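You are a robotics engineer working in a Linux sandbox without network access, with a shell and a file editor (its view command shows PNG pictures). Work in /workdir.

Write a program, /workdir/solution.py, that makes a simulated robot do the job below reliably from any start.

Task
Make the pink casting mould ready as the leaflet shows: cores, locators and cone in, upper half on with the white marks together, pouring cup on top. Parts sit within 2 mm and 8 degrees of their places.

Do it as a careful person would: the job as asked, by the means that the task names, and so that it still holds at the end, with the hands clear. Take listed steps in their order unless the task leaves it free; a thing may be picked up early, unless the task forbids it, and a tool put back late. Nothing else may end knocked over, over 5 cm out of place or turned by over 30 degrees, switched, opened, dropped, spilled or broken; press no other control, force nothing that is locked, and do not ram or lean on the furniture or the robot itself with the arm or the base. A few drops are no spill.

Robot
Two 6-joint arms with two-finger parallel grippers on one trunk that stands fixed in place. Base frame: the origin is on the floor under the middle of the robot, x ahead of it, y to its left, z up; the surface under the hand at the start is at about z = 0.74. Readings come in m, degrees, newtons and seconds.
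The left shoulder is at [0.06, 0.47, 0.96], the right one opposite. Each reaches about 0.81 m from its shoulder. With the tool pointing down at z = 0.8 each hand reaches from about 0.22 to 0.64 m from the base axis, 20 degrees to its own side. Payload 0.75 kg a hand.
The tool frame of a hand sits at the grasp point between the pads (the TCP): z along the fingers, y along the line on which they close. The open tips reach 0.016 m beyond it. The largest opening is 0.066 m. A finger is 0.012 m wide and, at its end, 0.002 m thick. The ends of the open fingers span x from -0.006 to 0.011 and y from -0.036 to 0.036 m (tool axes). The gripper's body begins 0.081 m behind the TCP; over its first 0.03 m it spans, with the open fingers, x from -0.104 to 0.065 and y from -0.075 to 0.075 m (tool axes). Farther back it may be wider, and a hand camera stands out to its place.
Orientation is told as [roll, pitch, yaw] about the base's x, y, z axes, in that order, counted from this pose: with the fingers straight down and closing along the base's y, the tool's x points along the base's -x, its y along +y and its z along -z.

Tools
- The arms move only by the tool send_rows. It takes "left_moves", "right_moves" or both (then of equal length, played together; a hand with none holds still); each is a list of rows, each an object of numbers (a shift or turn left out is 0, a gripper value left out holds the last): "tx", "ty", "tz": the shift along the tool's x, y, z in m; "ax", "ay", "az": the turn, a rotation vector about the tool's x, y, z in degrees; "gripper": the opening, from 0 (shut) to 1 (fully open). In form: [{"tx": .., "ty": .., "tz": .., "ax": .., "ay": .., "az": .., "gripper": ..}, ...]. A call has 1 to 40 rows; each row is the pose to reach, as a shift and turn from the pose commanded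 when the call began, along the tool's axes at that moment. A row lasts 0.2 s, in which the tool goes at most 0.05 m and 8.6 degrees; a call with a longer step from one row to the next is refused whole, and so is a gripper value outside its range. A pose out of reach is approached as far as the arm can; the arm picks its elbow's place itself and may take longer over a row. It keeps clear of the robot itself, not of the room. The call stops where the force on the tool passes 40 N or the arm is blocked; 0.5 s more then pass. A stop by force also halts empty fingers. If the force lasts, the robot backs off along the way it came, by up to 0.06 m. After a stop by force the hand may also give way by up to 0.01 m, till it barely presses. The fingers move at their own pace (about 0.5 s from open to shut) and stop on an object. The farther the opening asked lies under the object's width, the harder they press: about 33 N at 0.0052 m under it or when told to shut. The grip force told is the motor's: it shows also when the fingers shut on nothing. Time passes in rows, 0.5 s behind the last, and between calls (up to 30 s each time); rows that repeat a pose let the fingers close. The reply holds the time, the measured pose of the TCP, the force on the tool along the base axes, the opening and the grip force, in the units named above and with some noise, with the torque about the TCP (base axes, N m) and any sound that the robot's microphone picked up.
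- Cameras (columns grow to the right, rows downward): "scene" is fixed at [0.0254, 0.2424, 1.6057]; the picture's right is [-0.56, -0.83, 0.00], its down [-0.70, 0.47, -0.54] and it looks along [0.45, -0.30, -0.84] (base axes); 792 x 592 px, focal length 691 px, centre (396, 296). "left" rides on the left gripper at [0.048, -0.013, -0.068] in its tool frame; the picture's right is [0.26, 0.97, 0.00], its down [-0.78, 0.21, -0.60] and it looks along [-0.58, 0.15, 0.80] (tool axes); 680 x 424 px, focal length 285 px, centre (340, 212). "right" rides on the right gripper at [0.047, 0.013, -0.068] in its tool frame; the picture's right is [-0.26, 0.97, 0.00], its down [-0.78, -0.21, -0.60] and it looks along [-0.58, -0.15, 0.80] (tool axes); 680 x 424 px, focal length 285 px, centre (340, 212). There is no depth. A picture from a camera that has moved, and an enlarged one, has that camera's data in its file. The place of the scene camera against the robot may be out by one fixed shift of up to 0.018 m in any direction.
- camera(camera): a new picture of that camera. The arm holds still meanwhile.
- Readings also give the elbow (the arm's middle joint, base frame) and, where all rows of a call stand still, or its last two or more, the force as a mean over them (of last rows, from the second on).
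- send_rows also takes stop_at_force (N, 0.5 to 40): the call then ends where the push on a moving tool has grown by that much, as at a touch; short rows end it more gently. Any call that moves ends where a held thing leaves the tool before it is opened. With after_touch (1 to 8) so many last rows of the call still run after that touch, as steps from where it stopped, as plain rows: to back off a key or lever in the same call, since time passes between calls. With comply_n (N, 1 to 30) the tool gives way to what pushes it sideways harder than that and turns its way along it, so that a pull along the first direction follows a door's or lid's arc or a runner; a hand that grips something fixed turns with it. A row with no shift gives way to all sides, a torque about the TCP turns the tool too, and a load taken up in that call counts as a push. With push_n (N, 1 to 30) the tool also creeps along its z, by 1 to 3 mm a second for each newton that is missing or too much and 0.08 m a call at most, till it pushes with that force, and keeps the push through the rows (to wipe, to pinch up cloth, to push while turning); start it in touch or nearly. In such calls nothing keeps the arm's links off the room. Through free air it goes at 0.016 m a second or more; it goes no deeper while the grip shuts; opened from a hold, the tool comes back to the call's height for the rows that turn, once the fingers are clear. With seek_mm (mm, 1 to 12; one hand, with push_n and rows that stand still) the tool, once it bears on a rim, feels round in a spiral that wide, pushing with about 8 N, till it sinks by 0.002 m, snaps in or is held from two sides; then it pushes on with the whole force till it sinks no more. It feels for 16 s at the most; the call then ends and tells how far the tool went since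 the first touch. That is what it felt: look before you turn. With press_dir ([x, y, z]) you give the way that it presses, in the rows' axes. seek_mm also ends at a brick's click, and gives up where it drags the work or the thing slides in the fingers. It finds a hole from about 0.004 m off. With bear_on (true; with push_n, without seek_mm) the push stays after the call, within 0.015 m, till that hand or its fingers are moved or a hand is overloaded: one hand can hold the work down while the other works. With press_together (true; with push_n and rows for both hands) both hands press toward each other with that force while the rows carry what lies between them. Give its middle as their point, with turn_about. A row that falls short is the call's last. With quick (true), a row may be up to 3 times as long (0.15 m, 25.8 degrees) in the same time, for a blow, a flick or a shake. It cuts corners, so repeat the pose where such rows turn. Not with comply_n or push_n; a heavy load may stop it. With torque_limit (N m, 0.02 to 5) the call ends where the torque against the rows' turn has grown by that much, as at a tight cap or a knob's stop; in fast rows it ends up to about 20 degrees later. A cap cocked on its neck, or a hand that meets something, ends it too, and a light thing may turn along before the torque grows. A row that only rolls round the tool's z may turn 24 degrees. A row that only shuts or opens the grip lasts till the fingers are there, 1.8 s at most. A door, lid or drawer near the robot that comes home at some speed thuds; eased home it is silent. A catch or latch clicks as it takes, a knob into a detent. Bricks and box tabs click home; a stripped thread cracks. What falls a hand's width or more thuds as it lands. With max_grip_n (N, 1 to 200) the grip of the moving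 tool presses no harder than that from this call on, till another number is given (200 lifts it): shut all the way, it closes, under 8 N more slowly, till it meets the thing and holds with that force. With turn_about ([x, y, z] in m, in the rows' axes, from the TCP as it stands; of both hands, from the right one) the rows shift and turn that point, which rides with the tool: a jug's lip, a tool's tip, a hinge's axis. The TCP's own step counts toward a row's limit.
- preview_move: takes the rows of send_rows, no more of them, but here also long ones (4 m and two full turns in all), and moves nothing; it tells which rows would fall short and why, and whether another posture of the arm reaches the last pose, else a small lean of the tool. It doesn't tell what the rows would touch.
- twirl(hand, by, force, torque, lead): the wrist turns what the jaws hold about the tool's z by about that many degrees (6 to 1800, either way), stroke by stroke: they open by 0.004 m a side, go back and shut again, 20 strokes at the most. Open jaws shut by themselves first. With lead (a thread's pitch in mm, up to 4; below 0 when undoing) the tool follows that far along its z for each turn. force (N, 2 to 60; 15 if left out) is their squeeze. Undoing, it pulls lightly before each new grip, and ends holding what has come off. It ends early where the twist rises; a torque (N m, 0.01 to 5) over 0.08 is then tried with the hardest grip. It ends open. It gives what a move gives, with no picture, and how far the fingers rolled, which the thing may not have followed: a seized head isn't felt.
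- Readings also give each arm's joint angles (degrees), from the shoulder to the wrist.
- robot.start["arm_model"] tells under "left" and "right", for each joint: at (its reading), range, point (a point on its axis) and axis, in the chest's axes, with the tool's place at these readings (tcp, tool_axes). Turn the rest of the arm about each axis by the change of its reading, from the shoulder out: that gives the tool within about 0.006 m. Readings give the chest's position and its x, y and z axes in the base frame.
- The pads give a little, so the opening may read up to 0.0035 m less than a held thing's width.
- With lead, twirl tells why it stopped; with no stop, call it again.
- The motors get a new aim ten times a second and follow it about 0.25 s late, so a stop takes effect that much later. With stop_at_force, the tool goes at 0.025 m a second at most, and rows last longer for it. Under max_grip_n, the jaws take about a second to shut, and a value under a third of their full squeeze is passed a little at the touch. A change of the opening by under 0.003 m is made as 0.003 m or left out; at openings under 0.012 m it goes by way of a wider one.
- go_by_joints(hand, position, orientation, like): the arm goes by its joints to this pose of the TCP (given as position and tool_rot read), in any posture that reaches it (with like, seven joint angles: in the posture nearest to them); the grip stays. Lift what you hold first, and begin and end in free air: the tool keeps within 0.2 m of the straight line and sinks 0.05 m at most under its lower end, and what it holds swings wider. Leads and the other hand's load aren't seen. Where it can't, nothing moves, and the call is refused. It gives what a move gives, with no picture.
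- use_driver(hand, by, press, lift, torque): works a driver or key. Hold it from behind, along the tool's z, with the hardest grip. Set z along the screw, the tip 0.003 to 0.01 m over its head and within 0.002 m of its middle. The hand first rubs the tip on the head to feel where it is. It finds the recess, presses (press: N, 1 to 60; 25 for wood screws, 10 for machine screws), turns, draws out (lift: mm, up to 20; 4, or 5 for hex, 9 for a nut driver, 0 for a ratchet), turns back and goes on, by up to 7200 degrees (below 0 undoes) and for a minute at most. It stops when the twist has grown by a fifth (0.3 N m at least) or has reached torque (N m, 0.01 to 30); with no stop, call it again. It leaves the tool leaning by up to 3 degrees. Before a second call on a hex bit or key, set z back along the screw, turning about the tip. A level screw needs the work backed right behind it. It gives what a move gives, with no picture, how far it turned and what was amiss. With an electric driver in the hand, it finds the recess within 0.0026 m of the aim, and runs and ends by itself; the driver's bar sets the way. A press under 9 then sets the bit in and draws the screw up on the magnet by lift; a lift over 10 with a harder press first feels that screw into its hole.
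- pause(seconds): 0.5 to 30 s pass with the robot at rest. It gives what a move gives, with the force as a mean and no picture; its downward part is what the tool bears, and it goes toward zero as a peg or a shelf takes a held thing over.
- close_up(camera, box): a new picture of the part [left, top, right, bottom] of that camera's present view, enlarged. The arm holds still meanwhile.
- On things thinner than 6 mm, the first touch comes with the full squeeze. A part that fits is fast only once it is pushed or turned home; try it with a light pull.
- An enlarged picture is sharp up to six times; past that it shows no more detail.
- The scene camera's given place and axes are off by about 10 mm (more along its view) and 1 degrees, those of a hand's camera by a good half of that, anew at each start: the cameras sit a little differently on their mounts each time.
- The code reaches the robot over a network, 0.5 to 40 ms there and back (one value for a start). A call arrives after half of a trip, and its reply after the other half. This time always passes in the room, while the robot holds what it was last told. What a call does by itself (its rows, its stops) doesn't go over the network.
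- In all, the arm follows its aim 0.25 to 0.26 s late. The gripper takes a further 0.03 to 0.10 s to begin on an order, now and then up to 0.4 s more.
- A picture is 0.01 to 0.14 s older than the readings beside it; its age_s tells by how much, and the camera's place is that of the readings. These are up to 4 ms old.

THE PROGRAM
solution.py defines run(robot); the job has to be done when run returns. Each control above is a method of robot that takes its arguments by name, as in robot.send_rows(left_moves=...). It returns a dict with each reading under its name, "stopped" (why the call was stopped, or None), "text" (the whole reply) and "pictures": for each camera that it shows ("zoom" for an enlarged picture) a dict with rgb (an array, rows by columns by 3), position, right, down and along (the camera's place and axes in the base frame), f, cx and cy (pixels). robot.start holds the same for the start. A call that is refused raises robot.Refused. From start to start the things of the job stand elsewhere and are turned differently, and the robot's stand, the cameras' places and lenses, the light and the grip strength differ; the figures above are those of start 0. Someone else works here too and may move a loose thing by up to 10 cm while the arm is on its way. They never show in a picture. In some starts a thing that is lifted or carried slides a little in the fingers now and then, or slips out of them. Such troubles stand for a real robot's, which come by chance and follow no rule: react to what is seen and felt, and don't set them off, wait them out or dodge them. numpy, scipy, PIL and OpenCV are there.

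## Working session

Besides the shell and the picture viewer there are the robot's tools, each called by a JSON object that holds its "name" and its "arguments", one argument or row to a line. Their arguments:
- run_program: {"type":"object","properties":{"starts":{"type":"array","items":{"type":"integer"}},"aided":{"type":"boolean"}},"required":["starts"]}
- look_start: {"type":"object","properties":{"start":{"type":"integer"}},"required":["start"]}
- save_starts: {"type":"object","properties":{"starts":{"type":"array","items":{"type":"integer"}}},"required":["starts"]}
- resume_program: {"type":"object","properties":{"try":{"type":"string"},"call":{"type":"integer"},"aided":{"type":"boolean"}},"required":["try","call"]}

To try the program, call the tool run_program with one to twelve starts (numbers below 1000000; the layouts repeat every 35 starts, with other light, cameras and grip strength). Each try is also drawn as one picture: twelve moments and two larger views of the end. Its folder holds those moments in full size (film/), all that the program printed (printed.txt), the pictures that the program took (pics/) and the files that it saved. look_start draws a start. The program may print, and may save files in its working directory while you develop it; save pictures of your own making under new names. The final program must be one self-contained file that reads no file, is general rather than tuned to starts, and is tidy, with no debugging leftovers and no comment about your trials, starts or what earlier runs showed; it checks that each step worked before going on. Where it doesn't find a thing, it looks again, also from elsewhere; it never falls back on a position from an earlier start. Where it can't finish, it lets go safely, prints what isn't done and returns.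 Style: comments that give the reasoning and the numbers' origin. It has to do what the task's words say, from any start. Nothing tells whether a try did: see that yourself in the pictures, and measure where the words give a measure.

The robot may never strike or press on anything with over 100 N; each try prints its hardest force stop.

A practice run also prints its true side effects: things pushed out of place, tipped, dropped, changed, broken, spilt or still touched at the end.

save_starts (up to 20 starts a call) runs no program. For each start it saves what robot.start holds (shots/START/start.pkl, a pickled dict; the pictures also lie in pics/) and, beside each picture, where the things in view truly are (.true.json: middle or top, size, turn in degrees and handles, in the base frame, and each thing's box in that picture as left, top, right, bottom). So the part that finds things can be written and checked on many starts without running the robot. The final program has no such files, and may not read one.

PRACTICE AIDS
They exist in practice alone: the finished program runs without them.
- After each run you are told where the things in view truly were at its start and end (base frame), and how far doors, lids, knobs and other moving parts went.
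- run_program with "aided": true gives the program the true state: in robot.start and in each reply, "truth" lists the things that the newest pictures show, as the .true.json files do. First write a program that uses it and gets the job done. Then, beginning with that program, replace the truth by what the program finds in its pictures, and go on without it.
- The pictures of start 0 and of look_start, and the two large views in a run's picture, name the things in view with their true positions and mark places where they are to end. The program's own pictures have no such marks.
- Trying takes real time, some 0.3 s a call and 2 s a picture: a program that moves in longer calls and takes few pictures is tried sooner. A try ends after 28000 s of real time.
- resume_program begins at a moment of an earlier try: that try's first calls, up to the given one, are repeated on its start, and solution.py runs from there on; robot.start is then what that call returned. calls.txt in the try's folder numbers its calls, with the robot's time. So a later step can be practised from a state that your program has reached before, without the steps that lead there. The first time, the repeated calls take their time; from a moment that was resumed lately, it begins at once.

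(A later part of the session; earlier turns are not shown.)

{"name": "run_program", "arguments": {
  "starts": [76,77,78,79,80,81,82,83,84,85,86,87],
  "aided": true
}}

```text
start 76: the program ran to its end; ended at 880 s after 591 calls; force stops 0; side effects: none; picture: runs/030_start76/film.png
truly, at the start (base frame, m): lower mould half middle [0.41, -0.023, 0.762], turned -90.0 degrees; drop core middle [0.332, 0.112, 0.763], turned -80.0 degrees; drop core middle [0.291, -0.063, 0.763], turned -24.0 degrees; drop core middle [0.28, 0.21, 0.751], turned -30.0 degrees; drop core middle [0.559, -0.023, 0.745], turned -79.0 degrees; round core middle [0.528, -0.075, 0.763], turned -78.0 degrees; round core middle [0.383, 0.283, 0.763], turned -91.0 degrees; round core middle [0.293, 0.259, 0.763], turned 57.0 degrees; round core middle [0.366, 0.123, 0.763], turned -146.0 degrees; domed locator middle [0.539, 0.237, 0.75], turned 138.0 degrees; domed locator middle [0.398, 0.115, 0.762], turned -64.0 degrees; domed locator middle [0.244, -0.023, 0.747], turned 92.0 degrees; spreader cone middle [0.275, 0.149, 0.757], turned -125.0 degrees; upper mould half middle [0.478, -0.232, 0.773], turned -88.0 degrees; pouring cup middle [0.462, 0.22, 0.775], turned 93.0 degrees; mould board middle [0.41, -0.023, 0.753], turned -90.0 degrees
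truly, at the end (base frame, m): lower mould half middle [0.41, -0.023, 0.762], turned -90.0 degrees; spreader cone middle [0.41, -0.023, 0.778], turned -50.0 degrees; upper mould half middle [0.41, -0.024, 0.793], turned -90.0 degrees; pouring cup middle [0.409, -0.023, 0.823], turned 135.0 degrees; folded work t-shirt middle [0.422, 0.491, 0.769], turned -89.0 degrees; folded work t-shirt middle [0.428, 0.483, 0.749], turned -91.0 degrees; polishing cloth middle [0.458, -0.497, 0.756], its own corners [[0.374, -0.463, 0.741], [0.354, -0.545, 0.742], [0.524, -0.495, 0.741], [0.495, -0.372, 0.741]], 32% lying open
255 ASIDE drop core
256 STOPPED send_rows stopped in row 5 (right hand): the held thing left the tool; the command
257 restate right [-0.  -1.7 -0.7  0.1  0.7 -0.5]
258 NO GRIP gap 0.0
258 LOSE drop core [516. -24. 762.] lean 91
591 END 1577s cpu 48s pics 172 c1.11 d1.01 d1 d1.01 d2.01 r1 r1 r1 r1 l1 l1 l1 u1 p1

start 77: the program ran to its end; ended at 942 s after 599 calls; force stops 0; side effects: none; picture: runs/030_start77/film.png
truly, at the start (base frame, m): lower mould half middle [0.46, -0.073, 0.762], turned -90.0 degrees; drop core middle [0.382, 0.062, 0.763], turned -80.0 degrees; drop core middle [0.595, -0.126, 0.751], turned -107.0 degrees; drop core middle [0.59, 0.254, 0.748], turned 166.0 degrees; drop core middle [0.322, 0.108, 0.751], turned 38.0 degrees; round core middle [0.449, 0.102, 0.763], turned 125.0 degrees; round core middle [0.316, 0.154, 0.747], turned 90.0 degrees; round core middle [0.481, 0.241, 0.763], turned 156.0 degrees; round core middle [0.484, 0.062, 0.763], turned -90.0 degrees; domed locator middle [0.414, 0.209, 0.762], turned 162.0 degrees; domed locator middle [0.416, 0.08, 0.762], turned 5.0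 degrees; domed locator middle [0.593, -0.089, 0.75], turned -116.0 degrees; spreader cone middle [0.323, -0.006, 0.752], turned -156.0 degrees; upper mould half middle [0.44, -0.302, 0.773], turned -76.0 degrees; pouring cup middle [0.53, 0.207, 0.775], turned -90.0 degrees; folded work t-shirt middle [0.472, 0.441, 0.769], turned -89.0 degrees
truly, at the end (base frame, m): lower mould half middle [0.462, -0.076, 0.762], turned -91.0 degrees; spreader cone middle [0.462, -0.076, 0.778], turned -159.0 degrees; upper mould half middle [0.462, -0.075, 0.793], turned -91.0 degrees; pouring cup middle [0.462, -0.075, 0.823], turned -45.0 degrees; folded work t-shirt middle [0.472, 0.441, 0.769], turned -89.0 degrees; folded work t-shirt middle [0.478, 0.433, 0.749], turned -91.0 degrees; polishing cloth middle [0.508, -0.547, 0.756], its own corners [[0.424, -0.513, 0.741], [0.404, -0.595, 0.742], [0.574, -0.545, 0.741], [0.545, -0.422, 0.741]], 32% lying open
249 ASIDE drop core
255 LOSE drop core [400. 159. 758.] lean 90
331   confirm round core 0.23 False [ 6.2 -1.1  0.2  0.   0.   0. ] TRUE [-4.9 -1.8 -0.2] t0
331 LOSE round core [444. 100. 763.] lean 0
405   confirm round core 0.08 False [ 1.2 -1.4  0.3  0.   0.   0. ] TRUE [ 0.8 -1.2 -0.3] t0
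405 LOSE round core [477. 239. 763.] lean 0
508   confirm locator 0.06 False [-3.1  0.8 -0.2  0.   0.   0. ] TRUE [ 4.2 -3.3  0.3] t0
599 END 1683s cpu 41s pics 177 c1 d1 d1.11 d1.01 d1 r1 r1 r1 r1 l3.02 l1 l1 u1 p1

start 78: the program ran to its end; ended at 897 s after 593 calls; force stops 0; side effects: none; picture: runs/030_start78/film.png
truly, at the start (base frame, m): lower mould half middle [0.41, -0.073, 0.762], turned -90.0 degrees; drop core middle [0.332, 0.062, 0.763], turned -80.0 degrees; drop core middle [0.526, 0.041, 0.763], turned -56.0 degrees; drop core middle [0.352, 0.165, 0.763], turned 18.0 degrees; drop core middle [0.307, 0.11, 0.763], turned -46.0 degrees; round core middle [0.295, -0.019, 0.763], turned 66.0 degrees; round core middle [0.451, 0.152, 0.763], turned 162.0 degrees; round core middle [0.35, 0.234, 0.763], turned 5.0 degrees; round core middle [0.423, 0.055, 0.763], turned -55.0 degrees; domed locator middle [0.516, 0.176, 0.762], turned -152.0 degrees; domed locator middle [0.372, 0.056, 0.762], turned 56.0 degrees; domed locator middle [0.529, -0.067, 0.762], turned 27.0 degrees; spreader cone middle [0.43, 0.1, 0.764], turned 158.0 degrees; upper mould half middle [0.41, -0.298, 0.773], turned -55.0 degrees; pouring cup middle [0.448, 0.208, 0.775], turned -65.0 degrees; mould board middle [0.41, -0.073, 0.753], turned -90.0 degrees
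truly, at the end (base frame, m): lower mould half middle [0.41, -0.073, 0.762], turned -90.0 degrees; spreader cone middle [0.41, -0.074, 0.778], turned 133.0 degrees; upper mould half middle [0.41, -0.073, 0.793], turned -90.0 degrees; pouring cup middle [0.411, -0.073, 0.823], turned -146.0 degrees; folded work t-shirt middle [0.422, 0.441, 0.769], turned -89.0 degrees; folded work t-shirt middle [0.428, 0.433, 0.749], turned -91.0 degrees; polishing cloth middle [0.458, -0.547, 0.756], its own corners [[0.374, -0.513, 0.741], [0.354, -0.595, 0.742], [0.524, -0.545, 0.741], [0.495, -0.422, 0.741]], 32% lying open
554   confirm pouring cup 0.20 False [ 1.4 -4.3 -0.4  0.2 -1.  -3.5] TRUE [-13.6  -7.9  -6.9] 
593 END 1627s cpu 43s pics 176 c2.01 d1 d1 d1 d1 r1 r1 r1 r1.11 l1.11 l1 l2 u1 p1

start 79: the program ran to its end; ended at 1179 s after 737 calls; force stops 0; side effects: none; picture: runs/030_start79/film.png
truly, at the start (base frame, m): lower mould half middle [0.46, -0.073, 0.762], turned -90.0 degrees; drop core middle [0.399, 0.068, 0.763], turned 106.0 degrees; drop core middle [0.348, 0.103, 0.763], turned -50.0 degrees; drop core middle [0.609, 0.111, 0.745], turned -91.0 degrees; drop core middle [0.32, -0.051, 0.745], turned 92.0 degrees; round core middle [0.597, -0.104, 0.751], turned 11.0 degrees; round core middle [0.566, 0.187, 0.763], turned 103.0 degrees; round core middle [0.52, 0.181, 0.763], turned 77.0 degrees; round core middle [0.462, 0.065, 0.763], turned -23.0 degrees; domed locator middle [0.557, 0.155, 0.762], turned -91.0 degrees; domed locator middle [0.432, 0.062, 0.762], turned -90.0 degrees; domed locator middle [0.595, 0.061, 0.75], turned -46.0 degrees; spreader cone middle [0.325, -0.121, 0.757], turned -169.0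 degrees; upper mould half middle [0.504, -0.298, 0.773], turned 22.0 degrees; pouring cup middle [0.374, 0.181, 0.775], turned -9.0 degrees; folded work t-shirt middle [0.472, 0.441, 0.769], turned -89.0 degrees
truly, at the end (base frame, m): lower mould half middle [0.462, -0.074, 0.762], turned -90.0 degrees; upper mould half middle [0.463, -0.073, 0.793], turned -90.0 degrees; pouring cup middle [0.463, -0.073, 0.823], turned 70.0 degrees; folded work t-shirt middle [0.472, 0.441, 0.769], turned -89.0 degrees; folded work t-shirt middle [0.478, 0.433, 0.749], turned -91.0 degrees; polishing cloth middle [0.508, -0.547, 0.756], its own corners [[0.424, -0.513, 0.741], [0.404, -0.595, 0.742], [0.574, -0.545, 0.741], [0.545, -0.422, 0.741]], 32% lying open
240 ASIDE drop core
246 LOSE drop core [ 280. -131.  746.] lean 90
292   confirm drop core 0.30 False [ 1.   0.4  0.3 -0.   0.   6.1] TRUE [-2.1 -0.7 -0.3] t0
292 LOSE drop core [380. 110. 763.] lean 0
335 ASIDE drop core
343 LOSE drop core [429. 210. 759.] lean 90
737 END 2038s cpu 73s pics 192 c1 d1 d1.11 d1 d1 r2.12 r1.01 r1 r1 l1 l1.11 l1 u1.11 p2

start 80: the program ran to its end; ended at 1355 s after 1101 calls; force stops 0; side effects: round core is still touched; picture: runs/030_start80/film.png
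truly, at the start (base frame, m): lower mould half middle [0.41, -0.023, 0.762], turned -90.0 degrees; drop core middle [0.332, 0.112, 0.763], turned -80.0 degrees; drop core middle [0.298, 0.086, 0.763], turned -15.0 degrees; drop core middle [0.28, 0.22, 0.751], turned 150.0 degrees; drop core middle [0.542, 0.015, 0.751], turned 90.0 degrees; round core middle [0.273, 0.164, 0.751], turned 1.0 degrees; round core middle [0.424, 0.29, 0.763], turned 45.0 degrees; round core middle [0.446, 0.201, 0.763], turned 78.0 degrees; round core middle [0.43, 0.086, 0.763], turned 93.0 degrees; domed locator middle [0.343, 0.277, 0.762], turned 149.0 degrees; domed locator middle [0.382, 0.112, 0.762], turned -90.0 degrees; domed locator middle [0.386, 0.152, 0.762], turned -127.0 degrees; spreader cone middle [0.562, 0.1, 0.75], turned 53.0 degrees; upper mould half middle [0.436, -0.255, 0.773], turned 79.0 degrees; pouring cup middle [0.526, 0.228, 0.775], turned -112.0 degrees; mould board middle [0.41, -0.023, 0.753], turned -90.0 degrees
truly, at the end (base frame, m): lower mould half middle [0.407, -0.022, 0.762], turned -91.0 degrees; drop core middle [0.373, 0.014, 0.773], turned -137.0 degrees; drop core middle [0.371, -0.056, 0.773], turned -46.0 degrees; drop core middle [0.441, -0.058, 0.773], turned 44.0 degrees; drop core middle [0.443, 0.012, 0.773], turned 132.0 degrees; round core middle [0.41, 0.03, 0.794], turned -70.0 degrees; round core middle [0.351, -0.02, 0.773], turned 148.0 degrees; round core middle [0.409, 0.034, 0.773], turned 95.0 degrees; domed locator middle [0.343, 0.277, 0.762], turned 149.0 degrees; domed locator middle [0.454, 0.118, 0.762], turned -85.0 degrees; domed locator middle [0.386, 0.152, 0.762], turned -127.0 degrees; spreader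 cone middle [0.407, -0.022, 0.778], turned 165.0 degrees; upper mould half middle [0.436, -0.256, 0.773], turned 79.0 degrees; pouring cup middle [0.526, 0.227, 0.775], turned -112.0 degrees; mould board middle [0.41, -0.023, 0.753], turned -90.0 degrees; polishing cloth middle [0.458, -0.497, 0.756], its own corners [[0.374, -0.463, 0.741], [0.354, -0.545, 0.742], [0.524, -0.495, 0.741], [0.495, -0.372, 0.741]], 32% lying open
347 CANNOT PUT
347 CANNOT PUT
352   learn left [-3.8  2.1 -0.1 -0.2 -0.  -0.9] False
424 ASIDE round core
430 LOSE round core [320. 160. 763.] lean 0
492 ASIDE round core
499 LOSE round core [320. 160. 763.] lean 0
1101 OUT OF CALLS
1101 END 3263s cpu 57s pics 342 c1 d1 d1 d1 d1 r1 r1.11 r0 r1 r5 r5 r5 r5 r3 r3 r3 r4 r3 r5 r5

start 81: the program ran to its end; ended at 947 s after 612 calls; force stops 0; side effects: none; picture: runs/030_start81/film.png
truly, at the start (base frame, m): lower mould half middle [0.46, -0.073, 0.762], turned -90.0 degrees; drop core middle [0.382, 0.062, 0.763], turned -80.0 degrees; drop core middle [0.59, 0.114, 0.751], turned -93.0 degrees; drop core middle [0.548, 0.186, 0.763], turned -79.0 degrees; drop core middle [0.576, 0.026, 0.763], turned 33.0 degrees; round core middle [0.323, -0.08, 0.747], turned -92.0 degrees; round core middle [0.478, 0.223, 0.763], turned -143.0 degrees; round core middle [0.605, 0.178, 0.747], turned -92.0 degrees; round core middle [0.494, 0.049, 0.763], turned 69.0 degrees; domed locator middle [0.353, 0.169, 0.762], turned 171.0 degrees; domed locator middle [0.432, 0.062, 0.762], turned -90.0 degrees; domed locator middle [0.595, 0.084, 0.75], turned -142.0 degrees; spreader cone middle [0.536, 0.109, 0.764], turned -90.0 degrees; upper mould half middle [0.534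, -0.314, 0.773], turned 90.0 degrees; pouring cup middle [0.45, 0.123, 0.775], turned -18.0 degrees; mould board middle [0.46, -0.073, 0.753], turned -90.0 degrees
truly, at the end (base frame, m): lower mould half middle [0.462, -0.074, 0.762], turned -89.0 degrees; spreader cone middle [0.461, -0.074, 0.778], turned -74.0 degrees; upper mould half middle [0.461, -0.074, 0.793], turned -89.0 degrees; pouring cup middle [0.462, -0.074, 0.823], turned 36.0 degrees; folded work t-shirt middle [0.472, 0.441, 0.769], turned -89.0 degrees; folded work t-shirt middle [0.478, 0.433, 0.749], turned -91.0 degrees; polishing cloth middle [0.508, -0.547, 0.756], its own corners [[0.424, -0.513, 0.741], [0.404, -0.595, 0.742], [0.574, -0.545, 0.741], [0.545, -0.422, 0.741]], 32% lying open
233 CANNOT PUT
514   learn right [ 1.6 -1.   0.9 -0.1  0.2  1.4] False
514 ASIDE locator
520 LOSE locator [ 369. -210.  762.] lean 0
612 END 1751s cpu 41s pics 176 c1 d1.01 d1 d0 d1 d1 r1 r1.01 r1 r1 l1 l1.11 l0 l1 u1 p1

start 82: the program ran to its end; ended at 922 s after 625 calls; force stops 0; side effects: none; picture: runs/030_start82/film.png
truly, at the start (base frame, m): lower mould half middle [0.451, -0.03, 0.762], turned -90.0 degrees; drop core middle [0.375, 0.106, 0.763], turned -80.0 degrees; drop core middle [0.566, 0.126, 0.763], turned -138.0 degrees; drop core middle [0.461, 0.206, 0.763], turned 74.0 degrees; drop core middle [0.517, 0.098, 0.763], turned 9.0 degrees; round core middle [0.559, 0.093, 0.763], turned 35.0 degrees; round core middle [0.56, 0.188, 0.763], turned -91.0 degrees; round core middle [0.4, 0.245, 0.763], turned -160.0 degrees; round core middle [0.476, 0.105, 0.763], turned -90.0 degrees; domed locator middle [0.516, 0.206, 0.762], turned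 37.0 degrees; domed locator middle [0.43, 0.117, 0.762], turned 89.0 degrees; domed locator middle [0.57, 0.059, 0.762], turned -123.0 degrees; spreader cone middle [0.528, 0.151, 0.764], turned -90.0 degrees; upper mould half middle [0.449, -0.255, 0.773], turned -55.0 degrees; pouring cup middle [0.57, 0.236, 0.775], turned -2.0 degrees; mould board middle [0.451, -0.03, 0.753], turned -90.0 degrees
truly, at the end (base frame, m): lower mould half middle [0.453, -0.028, 0.762], turned -91.0 degrees; spreader cone middle [0.453, -0.029, 0.778], turned -72.0 degrees; upper mould half middle [0.452, -0.028, 0.793], turned -91.0 degrees; pouring cup middle [0.452, -0.028, 0.823], turned -33.0 degrees; folded work t-shirt middle [0.478, 0.483, 0.749], turned -91.0 degrees; polishing cloth middle [0.508, -0.497, 0.756], its own corners [[0.424, -0.463, 0.741], [0.404, -0.545, 0.742], [0.574, -0.495, 0.741], [0.545, -0.372, 0.741]], 32% lying open
206 CANNOT PUT
206 CANNOT PUT
208 ASIDE drop core
215 LOSE drop core [370. 201. 763.] lean 0
280 ASIDE drop core
286 LOSE drop core [451. 239. 763.] lean 0
496 ASIDE locator
625 END 1706s cpu 37s pics 178 c1.01 d2.11 d1 d1 d1 d1 r1 r1.01 r1 r1 l1 l1 l1 u2.01 p1.01

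start 83: the program ran to its end; ended at 934 s after 616 calls; force stops 0; side effects: none; picture: runs/030_start83/film.png
truly, at the start (base frame, m): lower mould half middle [0.381, -0.063, 0.762], turned 5.0 degrees; drop core middle [0.332, 0.062, 0.763], turned -80.0 degrees; drop core middle [0.488, 0.09, 0.763], turned 45.0 degrees; drop core middle [0.407, 0.19, 0.763], turned 16.0 degrees; drop core middle [0.546, 0.055, 0.751], turned -58.0 degrees; round core middle [0.359, 0.092, 0.763], turned 80.0 degrees; round core middle [0.434, 0.224, 0.763], turned 164.0 degrees; round core middle [0.403, 0.119, 0.763], turned 137.0 degrees; round core middle [0.434, 0.062, 0.763], turned -90.0 degrees; domed locator middle [0.431, 0.153, 0.762], turned -29.0 degrees; domed locator middle [0.396, 0.067, 0.762], turned -16.0 degrees; domed locator middle [0.3, 0.075, 0.762], turned -19.0 degrees; spreader cone middle [0.544, -0.102, 0.757], turned -82.0 degrees; upper mould half middle [0.41, -0.298, 0.773], turned -55.0 degrees; pouring cup middle [0.519, 0.175, 0.775], turned 115.0 degrees; mould board middle [0.41, -0.073, 0.753], turned -90.0 degrees
truly, at the end (base frame, m): lower mould half middle [0.382, -0.064, 0.762], turned 5.0 degrees; spreader cone middle [0.382, -0.064, 0.778], turned -140.0 degrees; upper mould half middle [0.381, -0.064, 0.793], turned 5.0 degrees; pouring cup middle [0.381, -0.063, 0.823], turned 164.0 degrees; folded work t-shirt middle [0.422, 0.441, 0.769], turned -89.0 degrees; folded work t-shirt middle [0.428, 0.433, 0.749], turned -91.0 degrees; polishing cloth middle [0.458, -0.547, 0.756], its own corners [[0.374, -0.513, 0.741], [0.354, -0.595, 0.742], [0.524, -0.545, 0.741], [0.495, -0.422, 0.741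]], 32% lying open
147 ASIDE cone
154 LOSE cone [350. 180. 764.] lean 0
190 CANNOT PUT
190 CANNOT PUT
192 ASIDE cone
198 LOSE cone [320. 120. 764.] lean 0
449   confirm locator 0.04 False [-1.1  2.4  0.1  0.   0.   0. ] TRUE [-58.8  -2.6  -0. ] t0
616 END 1688s cpu 38s pics 181 c1.11 c1 d1 d1 d1.01 d2.01 r1 r1 r1 r1 l1.01 l2 l1 u1 p1

start 84: the program ran to its end; ended at 1065 s after 691 calls; force stops 0; side effects: none; picture: runs/030_start84/film.png
truly, at the start (base frame, m): lower mould half middle [0.46, -0.073, 0.762], turned -90.0 degrees; drop core middle [0.382, 0.062, 0.763], turned -80.0 degrees; drop core middle [0.343, -0.078, 0.763], turned -126.0 degrees; drop core middle [0.36, 0.161, 0.763], turned -12.0 degrees; drop core middle [0.59, -0.031, 0.751], turned -56.0 degrees; round core middle [0.38, 0.109, 0.763], turned -90.0 degrees; round core middle [0.444, 0.212, 0.763], turned -60.0 degrees; round core middle [0.403, 0.204, 0.763], turned -126.0 degrees; round core middle [0.484, 0.062, 0.763], turned -90.0 degrees; domed locator middle [0.472, 0.171, 0.762], turned -176.0 degrees; domed locator middle [0.453, 0.069, 0.762], turned 131.0 degrees; domed locator middle [0.525, 0.065, 0.762], turned -159.0 degrees; spreader cone middle [0.325, -0.003, 0.757], turned 5.0 degrees; upper mould half middle [0.427, -0.296, 0.773], turned -79.0 degrees; pouring cup middle [0.572, 0.143, 0.775], turned 113.0 degrees; mould board middle [0.46, -0.073, 0.753], turned -90.0 degrees
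truly, at the end (base frame, m): lower mould half middle [0.462, -0.075, 0.762], turned -91.0 degrees; spreader cone middle [0.462, -0.075, 0.778], turned -76.0 degrees; upper mould half middle [0.462, -0.075, 0.793], turned -91.0 degrees; pouring cup middle [0.461, -0.074, 0.823], turned 132.0 degrees; folded work t-shirt middle [0.472, 0.441, 0.769], turned -89.0 degrees; folded work t-shirt middle [0.478, 0.433, 0.749], turned -91.0 degrees; polishing cloth middle [0.508, -0.547, 0.756], its own corners [[0.424, -0.513, 0.741], [0.404, -0.595, 0.742], [0.574, -0.545, 0.741], [0.545, -0.422, 0.741]], 32% lying open
158 missing {'drop core': 1}
625 STOPPED send_rows stopped in row 12 (right hand): the held thing left the tool; the comman
626 restate right [-0.  -1.3 -0.8  0.4  0.5 -0.5]
627 NO GRIP gap 0.0
691 END 1936s cpu 44s pics 202 c1.11 d1 d1 d1 d1 r1 r1 r1 r1 l1 l2.11 l1.11 l1 u1 p1

start 85: the program ran to its end; ended at 1081 s after 680 calls; force stops 0; side effects: none; picture: runs/030_start85/film.png
truly, at the start (base frame, m): lower mould half middle [0.41, -0.023, 0.762], turned -90.0 degrees; drop core middle [0.332, 0.112, 0.763], turned -80.0 degrees; drop core middle [0.274, 0.093, 0.745], turned 98.0 degrees; drop core middle [0.353, 0.206, 0.763], turned -18.0 degrees; drop core middle [0.273, -0.076, 0.751], turned 107.0 degrees; round core middle [0.54, -0.052, 0.751], turned 31.0 degrees; round core middle [0.32, 0.218, 0.763], turned 128.0 degrees; round core middle [0.43, 0.272, 0.763], turned 51.0 degrees; round core middle [0.434, 0.112, 0.763], turned -90.0 degrees; domed locator middle [0.448, 0.208, 0.762], turned -1.0 degrees; domed locator middle [0.382, 0.112, 0.762], turned -90.0 degrees; domed locator middle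 [0.297, 0.159, 0.762], turned -27.0 degrees; spreader cone middle [0.562, -0.007, 0.75], turned -33.0 degrees; upper mould half middle [0.32, -0.258, 0.773], turned 95.0 degrees; pouring cup middle [0.48, 0.257, 0.775], turned -90.0 degrees; folded work t-shirt middle [0.422, 0.491, 0.769], turned -89.0 degrees
truly, at the end (base frame, m): lower mould half middle [0.407, -0.025, 0.762], turned -89.0 degrees; upper mould half middle [0.407, -0.025, 0.793], turned -89.0 degrees; pouring cup middle [0.407, -0.024, 0.823], turned 12.0 degrees; folded work t-shirt middle [0.422, 0.491, 0.769], turned -89.0 degrees; folded work t-shirt middle [0.428, 0.483, 0.749], turned -91.0 degrees; polishing cloth middle [0.458, -0.497, 0.756], its own corners [[0.374, -0.463, 0.741], [0.354, -0.545, 0.742], [0.524, -0.495, 0.741], [0.495, -0.372, 0.741]], 32% lying open
143 ASIDE cone
150 LOSE cone [ 320. -130.  762.] lean 137
277 STOPPED send_rows stopped in row 3 (left hand): the held thing left the tool; the commande
278 restate left [ 0.1 -1.5 -0.3 -0.1  0.   0.4]
279 NO GRIP gap 0.0
279 LOSE drop core [272.  88. 762.] lean 89
290 STOPPED send_rows stopped in row 3 (left hand): the held thing left the tool; the commande
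680 END 1927s cpu 92s pics 193 c1 d1.01 d1 d1 d1.11 r1 r1.01 r1 r1 l1 l1.01 l1 u1.11 p1

start 86: the program ran to its end; ended at 841 s after 578 calls; force stops 0; side effects: none; picture: runs/030_start86/film.png
truly, at the start (base frame, m): lower mould half middle [0.51, -0.073, 0.762], turned -90.0 degrees; drop core middle [0.444, 0.045, 0.763], turned 30.0 degrees; drop core middle [0.403, 0.089, 0.763], turned -172.0 degrees; drop core middle [0.458, 0.131, 0.763], turned -3.0 degrees; drop core middle [0.393, -0.028, 0.763], turned 133.0 degrees; round core middle [0.457, -0.199, 0.763], turned -116.0 degrees; round core middle [0.408, 0.147, 0.763], turned -130.0 degrees; round core middle [0.505, 0.116, 0.763], turned -70.0 degrees; round core middle [0.518, 0.066, 0.763], turned 153.0 degrees; domed locator middle [0.364, 0.202, 0.747], turned -90.0 degrees; domed locator middle [0.482, 0.062, 0.762], turned -90.0 degrees; domed locator middle [0.537, 0.112, 0.762], turned -50.0 degrees; spreader cone middle [0.618, 0.103, 0.764], turned -79.0 degrees; upper mould half middle [0.511, -0.326, 0.773], turned 90.0 degrees; pouring cup middle [0.654, 0.152, 0.76], turned 174.0 degrees; mould board middle [0.51, -0.073, 0.753], turned -90.0 degrees
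truly, at the end (base frame, m): lower mould half middle [0.512, -0.073, 0.762], turned -90.0 degrees; drop core middle [0.547, -0.108, 0.773], turned 46.0 degrees; drop core middle [0.477, -0.039, 0.773], turned -135.0 degrees; drop core middle [0.547, -0.038, 0.773], turned 134.0 degrees; drop core middle [0.477, -0.108, 0.773], turned -46.0 degrees; round core middle [0.512, -0.129, 0.773], turned -84.0 degrees; round core middle [0.512, -0.018, 0.773], turned 170.0 degrees; domed locator middle [0.44, -0.1, 0.776], turned 35.0 degrees; spreader cone middle [0.512, -0.073, 0.778], turned -100.0 degrees; upper mould half middle [0.513, -0.073, 0.793], turned -90.0 degrees; pouring cup middle [0.513, -0.073, 0.823], turned -140.0 degrees; folded work t-shirt middle [0.522, 0.441, 0.769], turned -89.0 degrees; folded work t-shirt middle [0.528, 0.433, 0.749], turned -91.0 degrees; polishing cloth middle [0.558, -0.547, 0.756], its own corners [[0.474, -0.513, 0.741], [0.454, -0.595, 0.742], [0.624, -0.545, 0.741], [0.595, -0.422, 0.741]], 32% lying open
578 END 1705s cpu 33s pics 169 c1 d1 d1 d1.01 d1 r3.01 r1 r1 r1 l1.11 l1 l1 u1 p2.12

start 87: the program ran to its end; ended at 952 s after 617 calls; force stops 0; side effects: none; picture: runs/030_start87/film.png
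truly, at the start (base frame, m): lower mould half middle [0.46, -0.073, 0.762], turned -90.0 degrees; drop core middle [0.382, 0.062, 0.763], turned -80.0 degrees; drop core middle [0.542, 0.097, 0.763], turned 138.0 degrees; drop core middle [0.344, 0.129, 0.763], turned 174.0 degrees; drop core middle [0.45, 0.107, 0.763], turned 103.0 degrees; round core middle [0.346, 0.007, 0.763], turned -2.0 degrees; round core middle [0.478, 0.234, 0.763], turned -118.0 degrees; round core middle [0.607, 0.158, 0.747], turned -91.0 degrees; round core middle [0.484, 0.062, 0.763], turned -90.0 degrees; domed locator middle [0.371, 0.204, 0.762], turned -98.0 degrees; domed locator middle [0.432, 0.062, 0.762], turned -90.0 degrees; domed locator middle [0.332, 0.049, 0.75], turned 100.0 degrees; spreader cone middle [0.595, 0.103, 0.757], turned 83.0 degrees; upper mould half middle [0.466, -0.273, 0.773], turned -180.0 degrees; pouring cup middle [0.53, 0.207, 0.775], turned -90.0 degrees; mould board middle [0.46, -0.073, 0.753], turned -90.0 degrees
truly, at the end (base frame, m): lower mould half middle [0.462, -0.074, 0.762], turned -89.0 degrees; spreader cone middle [0.462, -0.074, 0.778], turned 55.0 degrees; upper mould half middle [0.462, -0.074, 0.793], turned -89.0 degrees; pouring cup middle [0.462, -0.074, 0.823], turned -38.0 degrees; folded work t-shirt middle [0.472, 0.441, 0.769], turned -89.0 degrees; folded work t-shirt middle [0.478, 0.433, 0.749], turned -91.0 degrees; polishing cloth middle [0.508, -0.547, 0.756], its own corners [[0.424, -0.513, 0.741], [0.404, -0.595, 0.742], [0.574, -0.545, 0.741], [0.545, -0.422, 0.741]], 32% lying open
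617 END 1881s cpu 37s pics 167 c2.22 d1.01 d1 d1 d1 r1.11 r1 r1 r1 l1.01 l1.01 l1.01 u1 p1.01
```

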